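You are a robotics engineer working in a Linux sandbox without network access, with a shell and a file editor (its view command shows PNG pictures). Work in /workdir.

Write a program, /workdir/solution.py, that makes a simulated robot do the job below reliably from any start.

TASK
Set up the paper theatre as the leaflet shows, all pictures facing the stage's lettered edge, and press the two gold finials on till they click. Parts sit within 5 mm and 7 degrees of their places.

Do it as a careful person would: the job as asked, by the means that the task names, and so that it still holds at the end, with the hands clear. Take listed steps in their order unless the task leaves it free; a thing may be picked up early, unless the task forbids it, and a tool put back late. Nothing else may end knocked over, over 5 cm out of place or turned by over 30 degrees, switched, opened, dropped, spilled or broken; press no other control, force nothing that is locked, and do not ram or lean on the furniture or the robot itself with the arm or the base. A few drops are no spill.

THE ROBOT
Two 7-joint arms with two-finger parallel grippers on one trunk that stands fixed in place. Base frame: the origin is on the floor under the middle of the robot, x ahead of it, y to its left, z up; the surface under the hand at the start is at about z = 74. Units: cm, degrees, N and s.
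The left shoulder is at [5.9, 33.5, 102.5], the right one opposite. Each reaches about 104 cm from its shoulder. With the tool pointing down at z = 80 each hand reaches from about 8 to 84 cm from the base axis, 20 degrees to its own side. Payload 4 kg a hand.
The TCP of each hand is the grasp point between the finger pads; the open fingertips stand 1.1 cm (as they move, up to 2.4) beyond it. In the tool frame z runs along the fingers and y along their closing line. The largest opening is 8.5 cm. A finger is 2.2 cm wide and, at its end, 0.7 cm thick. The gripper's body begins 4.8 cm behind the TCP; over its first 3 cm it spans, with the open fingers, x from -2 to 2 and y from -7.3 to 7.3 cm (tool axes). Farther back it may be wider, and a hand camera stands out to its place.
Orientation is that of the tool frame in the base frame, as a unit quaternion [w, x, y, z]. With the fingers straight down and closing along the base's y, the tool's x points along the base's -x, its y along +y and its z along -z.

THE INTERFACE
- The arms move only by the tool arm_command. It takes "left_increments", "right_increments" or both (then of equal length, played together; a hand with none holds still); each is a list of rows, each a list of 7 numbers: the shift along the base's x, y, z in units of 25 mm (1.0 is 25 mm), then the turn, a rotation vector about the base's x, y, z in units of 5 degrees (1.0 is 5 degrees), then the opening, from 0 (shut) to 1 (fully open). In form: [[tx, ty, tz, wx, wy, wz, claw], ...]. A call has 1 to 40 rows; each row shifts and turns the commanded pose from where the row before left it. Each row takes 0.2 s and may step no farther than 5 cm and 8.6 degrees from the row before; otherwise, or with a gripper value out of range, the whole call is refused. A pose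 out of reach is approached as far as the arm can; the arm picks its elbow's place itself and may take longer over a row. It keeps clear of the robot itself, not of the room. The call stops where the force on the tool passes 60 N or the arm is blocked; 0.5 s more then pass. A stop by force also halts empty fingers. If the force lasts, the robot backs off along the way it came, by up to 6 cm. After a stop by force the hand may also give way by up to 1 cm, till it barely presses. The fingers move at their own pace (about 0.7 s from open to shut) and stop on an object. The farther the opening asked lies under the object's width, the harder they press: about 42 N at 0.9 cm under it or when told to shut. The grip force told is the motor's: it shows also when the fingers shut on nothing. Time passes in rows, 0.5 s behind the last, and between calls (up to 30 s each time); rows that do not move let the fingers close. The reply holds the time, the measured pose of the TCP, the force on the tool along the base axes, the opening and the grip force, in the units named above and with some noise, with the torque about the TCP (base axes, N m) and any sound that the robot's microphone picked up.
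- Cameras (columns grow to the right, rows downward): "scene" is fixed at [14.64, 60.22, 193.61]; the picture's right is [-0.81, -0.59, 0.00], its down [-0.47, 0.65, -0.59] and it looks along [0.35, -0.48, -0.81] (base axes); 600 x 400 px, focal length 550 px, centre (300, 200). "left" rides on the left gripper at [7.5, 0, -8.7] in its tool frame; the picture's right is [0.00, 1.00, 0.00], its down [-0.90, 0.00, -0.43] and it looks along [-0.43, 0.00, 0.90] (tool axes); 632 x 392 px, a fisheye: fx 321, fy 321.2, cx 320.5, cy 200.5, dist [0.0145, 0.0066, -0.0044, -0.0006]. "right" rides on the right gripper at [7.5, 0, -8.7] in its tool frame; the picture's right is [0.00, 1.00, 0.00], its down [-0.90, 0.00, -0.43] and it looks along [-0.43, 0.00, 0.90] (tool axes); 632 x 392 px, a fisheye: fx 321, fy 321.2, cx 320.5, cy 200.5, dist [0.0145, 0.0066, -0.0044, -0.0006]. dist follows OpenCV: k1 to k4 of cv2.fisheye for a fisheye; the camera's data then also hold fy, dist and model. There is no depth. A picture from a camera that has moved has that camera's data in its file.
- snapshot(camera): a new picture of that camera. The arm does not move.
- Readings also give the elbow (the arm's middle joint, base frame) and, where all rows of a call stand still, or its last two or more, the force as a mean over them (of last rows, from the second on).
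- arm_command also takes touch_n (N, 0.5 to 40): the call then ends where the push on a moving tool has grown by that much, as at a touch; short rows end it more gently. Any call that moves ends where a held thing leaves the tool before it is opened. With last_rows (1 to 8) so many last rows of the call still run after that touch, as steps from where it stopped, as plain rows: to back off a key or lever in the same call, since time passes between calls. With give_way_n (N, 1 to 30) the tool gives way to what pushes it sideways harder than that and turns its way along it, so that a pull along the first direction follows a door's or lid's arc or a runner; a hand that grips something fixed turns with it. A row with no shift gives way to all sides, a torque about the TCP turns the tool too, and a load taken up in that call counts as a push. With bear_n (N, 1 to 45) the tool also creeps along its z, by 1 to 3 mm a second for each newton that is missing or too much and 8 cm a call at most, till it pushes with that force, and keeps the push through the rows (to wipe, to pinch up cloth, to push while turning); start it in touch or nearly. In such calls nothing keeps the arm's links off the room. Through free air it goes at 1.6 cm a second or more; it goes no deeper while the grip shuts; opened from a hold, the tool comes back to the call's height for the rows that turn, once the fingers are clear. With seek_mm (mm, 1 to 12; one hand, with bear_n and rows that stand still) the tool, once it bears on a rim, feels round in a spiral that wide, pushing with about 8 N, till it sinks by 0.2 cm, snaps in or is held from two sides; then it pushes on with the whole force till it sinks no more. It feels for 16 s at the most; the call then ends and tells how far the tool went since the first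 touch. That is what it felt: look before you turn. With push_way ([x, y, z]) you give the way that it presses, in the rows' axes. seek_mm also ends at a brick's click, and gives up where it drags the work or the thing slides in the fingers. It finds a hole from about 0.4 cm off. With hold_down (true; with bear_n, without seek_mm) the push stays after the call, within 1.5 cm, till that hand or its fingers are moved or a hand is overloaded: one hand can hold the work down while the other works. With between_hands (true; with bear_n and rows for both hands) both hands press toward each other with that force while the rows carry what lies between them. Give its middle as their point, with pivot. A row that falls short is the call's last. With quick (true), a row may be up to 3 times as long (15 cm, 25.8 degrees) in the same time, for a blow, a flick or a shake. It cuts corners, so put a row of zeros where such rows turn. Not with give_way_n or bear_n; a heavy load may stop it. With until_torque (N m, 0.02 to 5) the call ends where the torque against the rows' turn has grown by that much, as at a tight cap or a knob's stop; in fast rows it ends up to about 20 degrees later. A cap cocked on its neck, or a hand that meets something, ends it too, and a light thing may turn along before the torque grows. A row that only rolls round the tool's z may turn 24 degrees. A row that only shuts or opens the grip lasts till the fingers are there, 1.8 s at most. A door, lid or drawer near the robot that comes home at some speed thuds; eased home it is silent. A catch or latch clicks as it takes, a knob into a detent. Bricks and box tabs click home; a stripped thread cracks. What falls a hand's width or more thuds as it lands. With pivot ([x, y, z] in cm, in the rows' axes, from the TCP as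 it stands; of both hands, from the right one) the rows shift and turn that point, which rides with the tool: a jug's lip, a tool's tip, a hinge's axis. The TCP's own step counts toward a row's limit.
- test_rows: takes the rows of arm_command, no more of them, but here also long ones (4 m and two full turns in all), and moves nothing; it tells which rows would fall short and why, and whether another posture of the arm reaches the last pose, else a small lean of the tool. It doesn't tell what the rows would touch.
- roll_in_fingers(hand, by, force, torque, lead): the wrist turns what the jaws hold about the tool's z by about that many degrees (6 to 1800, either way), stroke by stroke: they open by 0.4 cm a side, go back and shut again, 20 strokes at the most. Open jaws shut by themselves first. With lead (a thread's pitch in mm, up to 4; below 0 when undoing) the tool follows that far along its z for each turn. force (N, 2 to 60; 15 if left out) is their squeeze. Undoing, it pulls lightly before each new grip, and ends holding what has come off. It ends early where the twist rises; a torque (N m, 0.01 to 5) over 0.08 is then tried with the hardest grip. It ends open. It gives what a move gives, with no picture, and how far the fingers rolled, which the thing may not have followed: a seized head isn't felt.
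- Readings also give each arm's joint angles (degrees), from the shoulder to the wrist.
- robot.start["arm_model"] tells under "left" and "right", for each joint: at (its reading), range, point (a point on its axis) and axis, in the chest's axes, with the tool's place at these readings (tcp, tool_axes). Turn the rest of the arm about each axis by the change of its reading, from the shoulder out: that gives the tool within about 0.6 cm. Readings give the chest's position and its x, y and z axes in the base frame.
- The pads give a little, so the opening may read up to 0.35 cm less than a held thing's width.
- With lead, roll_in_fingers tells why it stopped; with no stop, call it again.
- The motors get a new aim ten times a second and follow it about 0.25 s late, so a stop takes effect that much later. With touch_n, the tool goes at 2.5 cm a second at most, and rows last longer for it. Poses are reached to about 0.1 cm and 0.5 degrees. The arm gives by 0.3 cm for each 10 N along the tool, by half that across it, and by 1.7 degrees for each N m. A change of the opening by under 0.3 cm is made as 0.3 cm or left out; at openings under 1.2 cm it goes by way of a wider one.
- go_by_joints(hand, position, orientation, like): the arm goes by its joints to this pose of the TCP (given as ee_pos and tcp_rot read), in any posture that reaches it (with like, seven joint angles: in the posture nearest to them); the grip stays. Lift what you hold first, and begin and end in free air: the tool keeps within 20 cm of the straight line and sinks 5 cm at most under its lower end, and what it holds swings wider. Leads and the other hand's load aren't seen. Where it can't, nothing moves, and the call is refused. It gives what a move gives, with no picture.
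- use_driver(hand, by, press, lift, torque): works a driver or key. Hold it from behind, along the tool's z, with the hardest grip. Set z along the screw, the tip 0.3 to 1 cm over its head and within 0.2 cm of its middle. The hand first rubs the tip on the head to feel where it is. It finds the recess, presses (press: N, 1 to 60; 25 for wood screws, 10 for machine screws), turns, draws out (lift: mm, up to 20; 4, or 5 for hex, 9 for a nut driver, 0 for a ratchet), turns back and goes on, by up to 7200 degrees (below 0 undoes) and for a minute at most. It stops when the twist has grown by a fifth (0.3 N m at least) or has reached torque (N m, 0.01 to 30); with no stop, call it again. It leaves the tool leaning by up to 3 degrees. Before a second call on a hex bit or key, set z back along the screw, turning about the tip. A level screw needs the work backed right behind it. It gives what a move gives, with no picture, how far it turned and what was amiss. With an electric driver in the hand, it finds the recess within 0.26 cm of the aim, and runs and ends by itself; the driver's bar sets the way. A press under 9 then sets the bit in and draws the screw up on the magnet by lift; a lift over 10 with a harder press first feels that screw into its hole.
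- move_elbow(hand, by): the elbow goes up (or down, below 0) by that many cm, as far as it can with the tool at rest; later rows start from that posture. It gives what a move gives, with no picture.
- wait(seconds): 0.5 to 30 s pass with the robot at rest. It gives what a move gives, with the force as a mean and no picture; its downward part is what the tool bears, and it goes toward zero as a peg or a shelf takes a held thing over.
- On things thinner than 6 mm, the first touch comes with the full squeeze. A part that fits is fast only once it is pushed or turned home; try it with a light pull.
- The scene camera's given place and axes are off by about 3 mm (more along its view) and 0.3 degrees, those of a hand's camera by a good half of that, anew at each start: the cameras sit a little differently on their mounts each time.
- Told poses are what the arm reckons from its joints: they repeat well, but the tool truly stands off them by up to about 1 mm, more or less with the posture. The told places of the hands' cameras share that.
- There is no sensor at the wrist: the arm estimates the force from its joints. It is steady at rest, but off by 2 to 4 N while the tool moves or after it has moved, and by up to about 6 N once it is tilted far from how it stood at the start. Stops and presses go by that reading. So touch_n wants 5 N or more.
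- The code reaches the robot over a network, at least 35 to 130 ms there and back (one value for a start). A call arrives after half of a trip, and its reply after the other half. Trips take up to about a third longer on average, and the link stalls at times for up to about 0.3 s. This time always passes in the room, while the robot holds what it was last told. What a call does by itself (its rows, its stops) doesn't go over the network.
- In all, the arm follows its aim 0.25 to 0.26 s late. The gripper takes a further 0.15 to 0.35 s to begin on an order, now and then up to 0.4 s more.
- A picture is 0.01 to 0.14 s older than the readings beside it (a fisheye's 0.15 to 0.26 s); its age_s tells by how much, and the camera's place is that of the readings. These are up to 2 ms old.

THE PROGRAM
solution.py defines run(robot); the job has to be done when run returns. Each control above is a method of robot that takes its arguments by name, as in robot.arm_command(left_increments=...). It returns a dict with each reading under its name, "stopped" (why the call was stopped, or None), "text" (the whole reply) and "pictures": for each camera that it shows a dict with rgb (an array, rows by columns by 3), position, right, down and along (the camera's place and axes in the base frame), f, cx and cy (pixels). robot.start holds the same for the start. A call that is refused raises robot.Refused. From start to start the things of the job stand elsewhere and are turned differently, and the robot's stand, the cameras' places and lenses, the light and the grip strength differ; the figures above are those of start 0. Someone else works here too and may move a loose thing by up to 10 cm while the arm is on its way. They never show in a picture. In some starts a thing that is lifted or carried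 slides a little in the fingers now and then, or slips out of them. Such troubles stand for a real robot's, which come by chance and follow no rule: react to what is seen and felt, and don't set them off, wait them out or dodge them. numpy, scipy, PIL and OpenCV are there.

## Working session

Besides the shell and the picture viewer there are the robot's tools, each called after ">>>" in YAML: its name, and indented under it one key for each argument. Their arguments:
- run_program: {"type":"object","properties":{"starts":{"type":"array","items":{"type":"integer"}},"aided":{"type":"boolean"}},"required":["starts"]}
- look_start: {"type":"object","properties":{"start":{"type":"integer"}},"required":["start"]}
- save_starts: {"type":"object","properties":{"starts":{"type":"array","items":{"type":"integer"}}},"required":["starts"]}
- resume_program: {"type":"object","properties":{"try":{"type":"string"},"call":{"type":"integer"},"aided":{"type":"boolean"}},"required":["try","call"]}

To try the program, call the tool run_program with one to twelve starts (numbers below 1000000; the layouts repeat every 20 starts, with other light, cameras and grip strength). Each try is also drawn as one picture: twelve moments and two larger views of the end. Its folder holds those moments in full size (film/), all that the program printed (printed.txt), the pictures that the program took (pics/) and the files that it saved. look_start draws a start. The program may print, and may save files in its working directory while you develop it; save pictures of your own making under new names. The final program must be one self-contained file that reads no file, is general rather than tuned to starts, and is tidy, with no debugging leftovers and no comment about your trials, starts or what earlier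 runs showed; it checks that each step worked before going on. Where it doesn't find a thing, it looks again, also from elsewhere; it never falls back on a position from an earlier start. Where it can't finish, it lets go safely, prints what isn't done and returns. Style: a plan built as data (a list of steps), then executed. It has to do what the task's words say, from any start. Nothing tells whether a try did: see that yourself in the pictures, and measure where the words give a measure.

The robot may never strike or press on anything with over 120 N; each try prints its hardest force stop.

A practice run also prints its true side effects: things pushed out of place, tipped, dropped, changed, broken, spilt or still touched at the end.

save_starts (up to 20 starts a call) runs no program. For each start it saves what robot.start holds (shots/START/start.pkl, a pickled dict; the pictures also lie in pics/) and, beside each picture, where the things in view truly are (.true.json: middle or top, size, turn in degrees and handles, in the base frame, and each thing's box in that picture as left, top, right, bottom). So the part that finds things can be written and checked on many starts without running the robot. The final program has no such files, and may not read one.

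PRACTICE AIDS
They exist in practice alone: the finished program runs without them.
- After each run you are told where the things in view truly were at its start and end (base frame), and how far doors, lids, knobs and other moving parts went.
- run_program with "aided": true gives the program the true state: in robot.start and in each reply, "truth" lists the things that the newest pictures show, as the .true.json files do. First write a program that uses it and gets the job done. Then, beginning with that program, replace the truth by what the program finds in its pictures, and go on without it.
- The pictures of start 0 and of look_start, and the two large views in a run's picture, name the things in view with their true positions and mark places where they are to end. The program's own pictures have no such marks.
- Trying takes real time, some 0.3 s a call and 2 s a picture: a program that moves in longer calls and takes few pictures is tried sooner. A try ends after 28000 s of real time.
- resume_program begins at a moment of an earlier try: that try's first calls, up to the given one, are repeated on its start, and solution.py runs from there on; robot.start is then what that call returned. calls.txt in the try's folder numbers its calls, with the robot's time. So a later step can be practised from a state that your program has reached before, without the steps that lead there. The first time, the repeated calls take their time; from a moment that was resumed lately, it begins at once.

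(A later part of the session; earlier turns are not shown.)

```bash
cd /workdir; wc -l src/*.py; cat lg.sh sm.sh build.sh; ls
```

```text
   153 src/a_geometry.py
   158 src/b_hand.py
   305 src/c_vision.py
   480 src/d_parts.py
   405 src/e_motion.py
   328 src/f_looking.py
   470 src/g_skills.py
    82 src/h_plan.py
   154 src/z_debug.py
  2535 total
#!/bin/bash
# lg.sh run from to : compact log
awk -v a=$2 -v b=$3 '{n=substr($0,2,3)+0} n>=a && n<=b' /workdir/runs/$1/log.txt | grep -v "snapshot" | sed "s/{'stopped in.*STOP/STOP/; s/  */ /g; s/\[ /[/g; s/ \]/]/g; s/E \[[^]]*\]//; s/'touch_n': /t/" | cut -c1-${4:-165}
#!/bin/bash
# sm.sh NNN : troubles of each run of that number
for d in /workdir/runs/$1_*; do echo "== $(basename $d) $(tail -1 $d/log.txt | cut -c1-40) $(grep -h 'Not done\|set up\.' $d/printed.txt | cut -c1-60)"; grep -h "TROUBLE\|REFUSED\|Traceback" $d/log.txt | grep -v "can't get a view" | cut -c1-110; done
#!/bin/bash
# build.sh [extra files...]: joins the sources into solution.py
cd /workdir && cat src/[a-h]_*.py "$@" > solution.py && python3 -m py_compile solution.py
__pycache__
base.py
both.sh
build.sh
cam.py
ed.py
ex1.py
ex2.py
fake.py
kin.py
lg.sh
lib.py
mkres.py
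mont.py
pics
runs
shots
sm.sh
solution.py
src
start0
tmp
truth.py
```

```bash
cd /workdir; cat src/g_skills.py
```

```text
# ---------------------------------------------------------------- taking and setting parts

PLAY = 1.2                      # how much wider than a part the fingers stand around it
ARMS_DISAGREE = 0.35            # by how much one hand's camera may misplace the other hand
LIFT = 2.0                      # how far a part is drawn straight up out of its board

# A way to take a part: the tool's pose in the base frame and in the part's, and the poses that lead there.
# A pinch is the width of a part that lies so flat that the fingertips have to feel for the table beside it.
Hold = namedtuple("Hold", "merit take grip opening pinch way", defaults=[0, None])


def rated_poses(arm, obstacles, part, pose, grip, rise, most_cost, margin=0.25):
    """The tool poses for one grip on the variants of a part's pose: (merit, tool pose), the best first."""
    found, planner = [], Planner(arm, obstacles, part.thickness + PLAY)
    for variant, cost in part.variants:
        tool = pose @ variant @ grip
        spare = arm.chain.spare(raised(tool, rise))
        if cost > most_cost or spare < LEAST_SPARE + margin or cost and any(merit > 4 - cost for merit, _ in found):
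            continue
        room = planner.clearance(tool)
        joints = planner.posture(tool, 8 + 8 * margin) if room > margin else None
        if joints is not None:
            ease, swing = min(arm.chain.room(joints) / 30, 1), np.abs(joints - arm.joints).max() / 6
            found.append((1.5 * min(room, 1.2) + 0.3 * min(spare, 4) + ease - swing - cost, tool))
    return sorted(found, key=lambda entry: -entry[0])


def holds_on(rig, arm, part):
    """The ways to take a part that stands upright."""
    obstacles = rig.obstacles(arm, part)
    return [Hold(merit + rating, take, grip, part.thickness + PLAY + 0.4 * abs(aim_of(inverse(part.pose) @ take)[5]))
            for grip, merit in part.grips for rating, take in rated_poses(arm, obstacles, part, part.pose, grip, LIFT, 7)[:3]]


def choose_hold(rig, arm, part, holds):
    """The best of these holds by which the part can also be set in its place, or None."""
    around, others = rig.obstacles(arm), rig.obstacles(arm, part)
    options = [(hold.merit + rating, index, put) for index, hold in enumerate(holds)
               for rating, put in rated_poses(arm, others, part, rig.scene.place_of(part), hold.grip, part.depth + 1, 2)[:4]]
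    options.sort(key=lambda option: -option[0])
    way_to = cache(lambda index: Planner(arm, around, holds[index].opening).route(arm.tool, arm.joints, holds[index].take))
    for _, index, put in options[:40]:
        hold, there = holds[index], way_to(index)
        laden = Planner(arm, others, part.thickness, apply(inverse(hold.grip), part.points))
        if there and laden.route(raised(hold.take, LIFT), there[1], part.waiting(put), 10):
            return hold._replace(way=there[0])
    return None


def first_reachable(rig, arm, holds, run_up=0.0):
    """The first of these holds to which there is a way; it may end in a straight run along the fingers."""
    obstacles = rig.obstacles(arm)
    for hold in holds:
        route = Planner(arm, obstacles, hold.opening).route(arm.tool, arm.joints, hold.take @ shift(z=-run_up))
        if route:
            return hold._replace(way=route[0] + [hold.take @ shift(z=1 - back) for back in np.arange(run_up, 0, -1)])
    return None


def seize(rig, arm, part, hold):
    """Brings the fingers around a part, shuts them and notes how it sits in them."""
    rig.set_opening(arm, hold.opening)
    split = max((index + 1 for index, step in enumerate(hold.way) if isinstance(step, Leap) or gap(step, hold.take)[0] > 3.5),
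                default=0)
    rig.follow(arm, hold.way[:split])
    check_unmoved(rig, part, rig.snapshot(arm))
    rig.follow(arm, hold.way[split:], touch_n=12)
    if hold.pinch and rig.slide(arm, 1.3 * arm.tool[:3, 2], 0.15, touch_n=6)["stopped"]:
        rig.slide(arm, (fingertip(arm.opening) - fingertip(hold.pinch)) * arm.tool[:3, 2])
    off = inverse(arm.tool) @ hold.take
    rig.set_opening(arm, max(hold.pinch - 0.6, 0.0))
    if not arm.asked + 0.15 < arm.opening < hold.opening - PLAY + 0.3:
        rig.set_opening(arm, hold.opening)
        raise Trouble(f"the fingers missed the {part.name}")
    arm.load, arm.carried = part, nudge((off[0, 3], 0, off[2, 3], 0, rotvec(off)[1], 0)) @ inverse(hold.grip)
    part.put(None)


def pick_up(rig, arm, part, hold):
    seize(rig, arm, part, hold)
    rig.slide(arm, LIFT * UP, 0.7)


def take(rig, arm, part):
    """Looks at a part on its board, grips it and draws it out."""
    def best_hold():
        hold = choose_hold(rig, arm, part, holds_on(rig, arm, part))
        if hold is None:
            raise Trouble(f"the {arm.hand} hand finds no grip for the {part.name}")
        return hold

    board = part.base
    rig.set_opening(arm, part.thickness + PLAY)
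    near = best_hold().take
    beside = front_of(part.pose) if isinstance(part, CutOut) else aim_of(near)[3] + 90
    view = look_at(rig, arm, part, Sight(beside, 52, 19), near)
    track(rig, board, view)
    pose = measure(rig, part, [view], part.pose, part.leeway)
    if pose is None:
        part.lose(part.pose)
        raise Trouble(f"the {part.name} isn't to be seen on its board")
    part.put(pose, board)
    pick_up(rig, arm, part, best_hold())


def puts_for(rig, arm):
    """The tool's poses with its load in its place, the best first."""
    part = arm.load
    rated = rated_poses(arm, rig.obstacles(arm), part, rig.scene.place_of(part), inverse(arm.carried), part.depth + 1, 2, 0)
    return [put for _, put in rated[:10]]


def suits_place(rig, arm):
    """Whether the hand, as it holds its load, can get it to its place."""
    return not arm.asked and any(rig.route(arm, arm.load.waiting(put)) for put in puts_for(rig, arm))


def bring_over(rig, arm):
    """Carries the load to just over its place and looks at both there; gives the tool's pose at the place."""
    scene, part, puts = rig.scene, arm.load, puts_for(rig, arm)
    variant = inverse(scene.place_of(part)) @ puts[rig.go(arm, *map(part.waiting, puts))] @ arm.carried
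    view = rig.snapshot(arm)
    held = part.in_fingers(view, arm.tool @ arm.carried)
    arm.carried = inverse(arm.tool) @ held
    if isinstance(part, Finial):
        return measure_peg(part, view, scene.place_of(part)) @ variant @ inverse(arm.carried)
    track(rig, scene.stage, view, part.boxes.moved(held))
    return scene.place_of(part) @ variant @ inverse(arm.carried)


def lower_into(rig, arm, put):
    """Lowers the load gently, then more firmly; tells how far short of the bottom it stays."""
    part, foot = arm.load, arm.carried[:3, 3]
    over = raised(put, max(arm.tool[2, 3] - put[2, 3], part.depth + 0.8))
    rig.drive(arm, [between(arm.sent, over, 0.5), over, raised(put, part.depth + 0.4)], still=1)
    offset = (apply(put, foot) - apply(arm.tool, foot)) * (1, 1, 0)
    if norm(offset) > 0.07:
        rig.slide(arm, offset)
    rig.slide(arm, -(part.depth + 0.48) * UP, 0.25, touch_n=8)
    if 0.25 < arm.tool[2, 3] - put[2, 3] < part.depth + 0.25:
        rig.press(arm, 12)
    return arm.tool[2, 3] - put[2, 3]


def inspect_load(rig, arm):
    """Shows the load to the other hand's camera, to learn how it sits in the fingers now."""
    part, other, side = arm.load, rig.other(arm), arm.side
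    grip = shift(*inverse(arm.carried)[:3, 3])
    rig.go(arm, *(placed(x, side * y, z, yaw) @ inverse(grip) @ inverse(arm.carried)
                  for z, (x, y), yaw in product((101, 108), ((36, 10), (42, 16)), 90 - side * np.array((90, 60, 115)))))
    rig.set_opening(other, 8.5)
    held, flat = arm.tool @ arm.carried, isinstance(part, CutOut)
    view = look_at(rig, other, part, Sight(front_of(held), 25, 23), pose=held)
    slides = [held @ grip @ nudge((x, 0, z, 0, angle, 0)) @ inverse(grip) for angle, x, z
              in product(range(-30, 31, 2), np.arange(-1.5, 1.6, 0.3), np.arange(-2.7, 1.6, 0.3) if flat else (0,))]
    guess = slides[match_poses(part.edges, slides, [view], 0.2).argmax()]
    pose = measure(rig, part, [view], guess, (1, 0.05, flat, 0, 5, 0))
    rig.rest(other)
    if pose is None:
        raise Trouble(f"the {part.name} isn't to be seen in the fingers")
    slide = inverse(held @ grip) @ pose @ grip
    sideways = slide[0, 3] if abs(slide[0, 3]) > ARMS_DISAGREE else 0
    arm.carried = arm.carried @ grip @ nudge((sideways, 0, slide[2, 3], 0, rotvec(slide)[1], 0)) @ inverse(grip)


def let_go(rig, arm, base=None):
    """Leaves the load lying loose, or in its place in the stage."""
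    part, arm.load = arm.load, None
    part.put(arm.tool @ arm.carried if base is None else rig.scene.place_of(part), base)
    rig.set_opening(arm, arm.opening + (0.7 if isinstance(part, Finial) else PLAY))


def insert(rig, arm):
    """Brings the load into its place; where it doesn't go in, tries a little to each side, then looks at it again."""
    part = arm.load
    for _ in range(3):
        put = bring_over(rig, arm)
        across = unit(put[:3, 1] * (1, 1, 0))
        for x, y in ((0, 0), *part.pecks):
            short = lower_into(rig, arm, shift(*x * np.cross(UP, across) + y * across) @ put)
            if short < part.slack:
                return
            rig.slide(arm, (max(part.depth - short, 0) + 1.2) * UP)
            if short > part.depth + 0.4:
                break
        if not isinstance(part, Finial):
            inspect_load(rig, arm)
        if isinstance(part, Arch):
            sight_posts(rig, OTHER[arm.hand])
            rig.rest(rig.other(arm))
    raise Trouble(f"the {part.name} won't go into its place")


def in_place(scene, part, pose):
    """Whether a pose is the part's place; a round part may be turned any way about its axis."""
    if pose is None:
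        return False
    off = inverse(scene.stage.pose @ PLACES[part.name]) @ pose
    distance, angle = gap(off, np.eye(4) if isinstance(part, CutOut) else turn(2, yaw_of(off)))
    return distance < 0.5 and angle < 6


def seen_in_place(rig, part, view):
    """Whether this view shows the part in its place; notes how it stands there."""
    stage = rig.scene.stage
    pose = measure(rig, part, [view], stage.pose @ PLACES[part.name], np.maximum(part.leeway, (0.3, 0.1, 0.3, 2.5, 3, 0)))
    if not in_place(rig.scene, part, pose):
        return False
    part.put(pose, stage)
    return True


def views_in_stage(rig, arm, part, distance):
    """Up to three views of a part that stands in the stage, from different sides."""
    stage = rig.scene.stage
    ahead = front_of(stage.pose) - toward_arm(arm, part.pose) if isinstance(part, CutOut) else 0
    for view in islice(views_of(rig, arm, part, np.add(ahead, (0, 35, -35, 70, -70)), 52, distance), 3):
        track(rig, stage, view)
        yield view


def confirm(rig, arm, part):
    if not any(seen_in_place(rig, part, view) for view in views_in_stage(rig, arm, part, 20)):
        part.lose(part.pose)
        raise Trouble(f"the {part.name} isn't seen in its place")


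def holds_on_fallen(rig, arm, part):
    """The ways to take a part however it lies: best so that it can go to its place, else so that the other hand can take it."""
    obstacles, place, holds = rig.obstacles(arm, part), rig.scene.place_of(part), []
    direct = [(variant @ grip, 4 + merit, 0) for variant, cost in part.variants if not cost for grip, merit in part.grips]
    others = [apply(grip, Gripper.at(part.thickness + PLAY).points) for grip, _, _ in direct[::3]]
    for index, (grip, merit, pinch) in enumerate([*direct, *part.rescues()]):
        take, width = part.pose @ grip, pinch or part.thickness
        if take[2, 2] > 0.1 or arm.chain.spare(raised(take, 5)) < LEAST_SPARE or arm.chain.ease(take) < 6:
            continue
        room = min(obstacles.clearance(take @ shift(z=-back), width + play) for back, play in ((0, 0), (0, PLAY), (2, PLAY)))
        if room < TIGHT:
            continue
        if index < len(direct):
            freedom = 2.0 * bool(rated_poses(arm, obstacles, part, place, grip, part.depth + 1, 2))
        else:
            freedom = min(np.median([Gripper.at(width).boxes.moved(grip).distance(points) for points in others]), 2.0)
        if freedom > 0.4:
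            holds.append(Hold(merit + min(room, 1) + freedom - 2 * take[2, 2], take, grip, width + PLAY, pinch))
    return sorted(holds, key=lambda hold: -hold.merit)


def gather(rig, part):
    """Picks a fallen part up with the nearer hand, or else the other one; gives that arm."""
    for arm in sorted(rig.arms.values(), key=lambda arm: norm(arm.chain.shoulder - part.pose[:3, 3])):
        rig.rest(rig.other(arm))
        hold = first_reachable(rig, arm, holds_on_fallen(rig, arm, part)[:40], 4.0)
        if hold is not None:
            pick_up(rig, arm, part, hold)
            return arm
    raise Trouble(f"no hand finds a grip on the fallen {part.name}")


def offers(arm):
    """Tool poses at which the hand holds its load about upright in front of the robot, the easiest first."""
    side, rated = arm.side, []
    for (x, y, z), yaw, slant in product(((40, 0, 97), (42, -6, 100), (46, 0, 105)), range(0, 360, 15), range(-45, 46, 15)):
        tool = turn(2, yaw) @ turn(1, slant) @ inverse(arm.carried)
        tool[:3, 3] = x, side * y, z
        tilt, lean = np.abs(aim_of(tool)[4:])
        if tilt < 100 and lean < 50 and side * tool[1, 2] < 0 and arm.chain.ease(tool) > 12:
            rated.append((abs(slant) / 15 + lean / 30 + x / 8 + side * tool[1, 2] - min(arm.chain.ease(tool), 30) / 15, tool))
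    return [tool for _, tool in sorted(rated, key=lambda entry: entry[0])]


def hand_over(rig, giver):
    """The other hand takes the load by a grip that suits its place, else so that it can hand it back; gives that arm."""
    part, taker, tools = giver.load, rig.other(giver), offers(giver)
    rig.set_opening(taker, part.thickness + PLAY)
    for attempt in range(4):
        rig.go(giver, *tools[:30])
        fit = fit_pose(part.all_edges, giver.tool @ giver.carried, [rig.snapshot(giver)], (0.2, 0.1, 0.2, 3, 4, 1))
        if fit.share > 0.5:
            giver.carried = inverse(giver.tool) @ fit.pose
        part.put(giver.tool @ giver.carried)
        try:
            hold = choose_hold(rig, taker, part, holds_on(rig, taker, part))
            if hold is None and attempt > 1:
                hold = first_reachable(rig, taker, holds_on_fallen(rig, taker, part)[:40], 4.0)
            if hold is not None:
                seize(rig, taker, part, hold)
                giver.load = None
                rig.set_opening(giver, min(giver.opening + PLAY, 8.5))
                rig.slide(giver, -7 * giver.tool[:3, 2])
                rig.rest(giver)
                return taker
        finally:
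            part.put(None)
        tools = [tool for tool in tools if gap(tool, giver.tool)[1] > 25]
    raise Trouble(f"the {part.name} can't be handed over")


def set_part(rig, hand, name):
    scene, part = rig.scene, rig.scene.parts[name]
    arm = next((arm for arm in rig.arms.values() if arm.load is part), rig.arms[hand])
    if part.base is None and arm.load is None:
        find_fallen(rig, part)
        part.lost_at = apply(part.pose, part.focus)[:2]
        if in_place(scene, part, part.pose):
            return part.put(part.pose, scene.stage)
        arm = gather(rig, part)
    rig.rest(rig.other(arm))
    if part.base in scene.boards:
        take(rig, arm, part)
    if arm.load is part:
        for _ in range(2):
            if suits_place(rig, arm):
                break
            arm = hand_over(rig, arm)
        if part.lost_at is not None:
            inspect_load(rig, arm)
        insert(rig, arm)
        let_go(rig, arm, scene.stage)
    confirm(rig, arm, part)


def sight_posts(rig, hand):
    """The posts have play in their holes: sees from two sides how each of them leans."""
    arm, stage = rig.arms[hand], rig.scene.stage
    rig.rest(rig.other(arm))
    for post in map(rig.scene.parts.get, POSTS):
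        views = list(islice(views_of(rig, arm, post, (-45, 45, -110, 110), 48, 20), 2))
        for view in views[-1:]:
            track(rig, stage, view)
        pose = measure(rig, post, views, rig.scene.place_of(post), post.leeway)
        if pose is None:
            raise Trouble(f"the {post.name} doesn't stand in its place")
        post.put(pose, stage)


# ---------------------------------------------------------------- the finials

def find_finial(rig, arm, part):
    """Finds a loose finial, and sees from close by how it lies."""
    searches = iter(FINIAL_SEARCH)
    while part.pose is None:
        aim = next(searches, None)
        if aim is None:
            raise Trouble(f"the {part.name} is nowhere to be seen")
        hover(rig, arm, aim)
        spot_finials(rig, [rig.snapshot(arm)])
    sides = views_of(rig, arm, part, (-50, 40, 130, -140, -95, 85) if part.pose[0, 3] > 45 else (-110, 150, 70, -60), 58, 17)
    views = list(islice(sides, 1))
    known = part.pose
    spot_finials(rig, views)
    part.put(known if part.pose is None else part.pose)
    views += islice(sides, 1)
    part.put(measure_finial(rig, part, views, part.pose[:3, 3]) if views else None)
    if part.pose is None:
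        raise Trouble(f"the {part.name} isn't where it was seen")


def askew(grip, most_tilt):
    """How far from plumb a finial held so stays, with the tool tilted by up to so much and its camera on top."""
    x, y, z = -grip[2, :3]
    slant = np.degrees(np.arctan2(x, z))
    return np.hypot(wrap(slant - np.clip(slant, -most_tilt, 10)), np.degrees(np.arcsin(y)))


def holds_on_ball(rig, arm, part):
    """The ways to take a finial however it lies; first those by which it can be stood up."""
    obstacles, socket, holds = rig.obstacles(arm, part), -part.pose[:3, 2], []
    bearing = np.degrees(np.arctan2(socket[1], socket[0]))
    for swerve, tilt in product(range(0, 360, 10), (-30, -15, 0, 8, 16, 24, 32)):
        at_ball = tool_pose((*part.pose[:3, 3], bearing + swerve, tilt, 0))
        ease = arm.chain.ease(at_ball)
        if arm.chain.spare(raised(at_ball, LIFT + 2)) < LEAST_SPARE + 0.1 or ease < 6:
            continue
        x, y, z = socket @ at_ball[:3, :3]
        opening = 2 * max(BALL_RADIUS, BALL_HEIGHT * abs(y) + COLLAR_RADIUS * np.hypot(x, z)) + PLAY
        for beyond, aside in ((0.7, 0), (0.5, 0), (0.35, 0), (0.5, 0.55), (0.5, -0.55), (0.2, 0), (0.5, 0.8), (0.5, -0.8)):
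            take = at_ball @ shift(aside, 0, beyond - fingertip(part.thickness))
            if obstacles.clearance(take, opening) > TIGHT + 0.03:
                grip = inverse(part.pose) @ take
                merit = 4 * min(beyond, 0.6) - 2 * abs(aside) - 3 * abs(y) + min(ease / 30, 1) - abs(tilt) / 60
                stands = askew(grip, STANDING_TILT) < MOST_ASKEW - 1
                holds.append(Hold(merit + stands * (4 - askew(grip, STANDING_TILT - 10) / 15), take, grip, opening))
                break
    return sorted(holds, key=lambda hold: -hold.merit)


def take_finial(rig, arm, part):
    """Picks a finial up; if it stands upright, so that it can go on to its peg."""
    rig.set_opening(arm, 8.5)
    find_finial(rig, arm, part)
    hold = choose_hold(rig, arm, part, holds_on(rig, arm, part)) if part.pose[2, 2] > 0.99 else None
    hold = hold or first_reachable(rig, arm, holds_on_ball(rig, arm, part))
    if hold is None:
        raise Trouble(f"the {arm.hand} hand finds no grip for the {part.name}")
    pick_up(rig, arm, part, hold)


def set_down(rig, arm):
    """Stands the load on free table, or else lays it there pointing the way that the next grip on a finial needs."""
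    part, chain, obstacles, options = arm.load, arm.chain, rig.obstacles(arm), []
    fingers, others = Gripper.at(part.thickness).points, bulk_of(rig.scene.standing() + rig.scene.slabs)
    spots = [spot for spot in np.array(FREE_SPOTS) if others.distance(spot[None] + UP) > 4.5]
    for yaw, tilt in product(range(0, 360, 12), range(-STANDING_TILT, 31, 6)):
        tool = tool_pose((0, 0, 0, yaw, tilt, 0))
        pose = tool @ arm.carried
        lean, bearing = np.degrees([np.arccos(np.clip(pose[2, 2], -1, 1)), np.arctan2(pose[1, 2], pose[0, 2])])
        rests = 9 - lean / 6 if lean < MOST_ASKEW else -abs(lean - 92) / 10 - abs(bearing) / 40
        rests -= max(-tilt - 30, 0) * max(abs(wrap(yaw)) - 25, 0) / 500
        resting = apply(pose, part.points)[:, 2].min()
        lowest = min(resting, apply(tool, fingers)[:, 2].min() - 0.12)
        for spot in spots if resting - lowest < 0.35 else ():
            put = shift(*spot - (*pose[:2, 3], lowest)) @ tool
            if chain.ease(put) > 10:
                options.append((rests + min(chain.ease(put) / 15, 1.5) - abs(tilt) / 100, put))
    puts = (put for _, put in sorted(options, key=lambda option: -option[0])
            if obstacles.clearance(put, part.thickness + PLAY) > 0.1)
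    rig.go(arm, *(raised(put, LIFT) for put in islice(puts, 150)))
    rig.slide(arm, (0.03 - LIFT) * UP, 0.4, touch_n=8)
    let_go(rig, arm)
    rig.slide(arm, LIFT * UP)


def grip_for_peg(rig, arm, part):
    """Takes a finial, and sets it down and takes it anew till the grip suits its peg."""
    for _ in range(5):
        if arm.load is None:
            take_finial(rig, arm, part)
        if askew(inverse(arm.carried), 45) < 3 and suits_place(rig, arm):
            return
        set_down(rig, arm)
    raise Trouble(f"no grip on the {part.name} suits its peg")


def press_on_top(rig, arm, part):
    """Pushes a finial that sits on its peg down with the shut fingertips."""
    rig.back_off(arm)
    rig.set_opening(arm, 0.0)
    yaw, obstacles = aim_of(arm.tool)[3], rig.obstacles(arm)
    tools = (tool_pose((*part.pose[:3, 3] + 0.8 * UP, yaw + swerve, tilt, 0)) @ shift(z=-BALL_RADIUS - fingertip(0))
             for tilt, swerve in product((0, -10, -20, -30), (0, -40, 40, -80, 80, -130, 130, 180)))
    rig.go(arm, *(tool for tool in tools if arm.chain.spare(tool) > 2 and obstacles.clearance(tool, 0) > TIGHT))
    rig.press(arm, 36)
    rig.slide(arm, 2 * UP)


def press_finial(rig, hand, name):
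    arm, part = rig.arms[hand], rig.scene.parts[name]
    rig.rest(rig.other(arm))
    if part.base is not rig.scene.stage:
        grip_for_peg(rig, arm, part)
        part.clicks_before = rig.clicks
        insert(rig, arm)
        for force in (19, 26):
            if rig.clicks == part.clicks_before:
                rig.press(arm, force)
        let_go(rig, arm, rig.scene.stage)
    if rig.clicks == part.clicks_before:
        confirm(rig, arm, part)
        press_on_top(rig, arm, part)
    if rig.clicks == part.clicks_before:
        raise Trouble(f"the {name} hasn't clicked")


STANDING_TILT, MOST_ASKEW = 72, 21
FREE_SPOTS = [(x, y, TABLE_Z) for x, y in product((36, 32, 40), (-28, -22, -34, -40))]
FINIAL_SEARCH = [(x, y, 100, yaw, tilt, 0) for x, y, yaw, tilt in
                 ((58, -32, 0, 0), (72, -36, 0, 15), (58, -42, 60, 0), (66, -18, -60, 0), (42, -28, 0, 0), (44, 0, 0, 0), (66, 10, 0, 10))]
```

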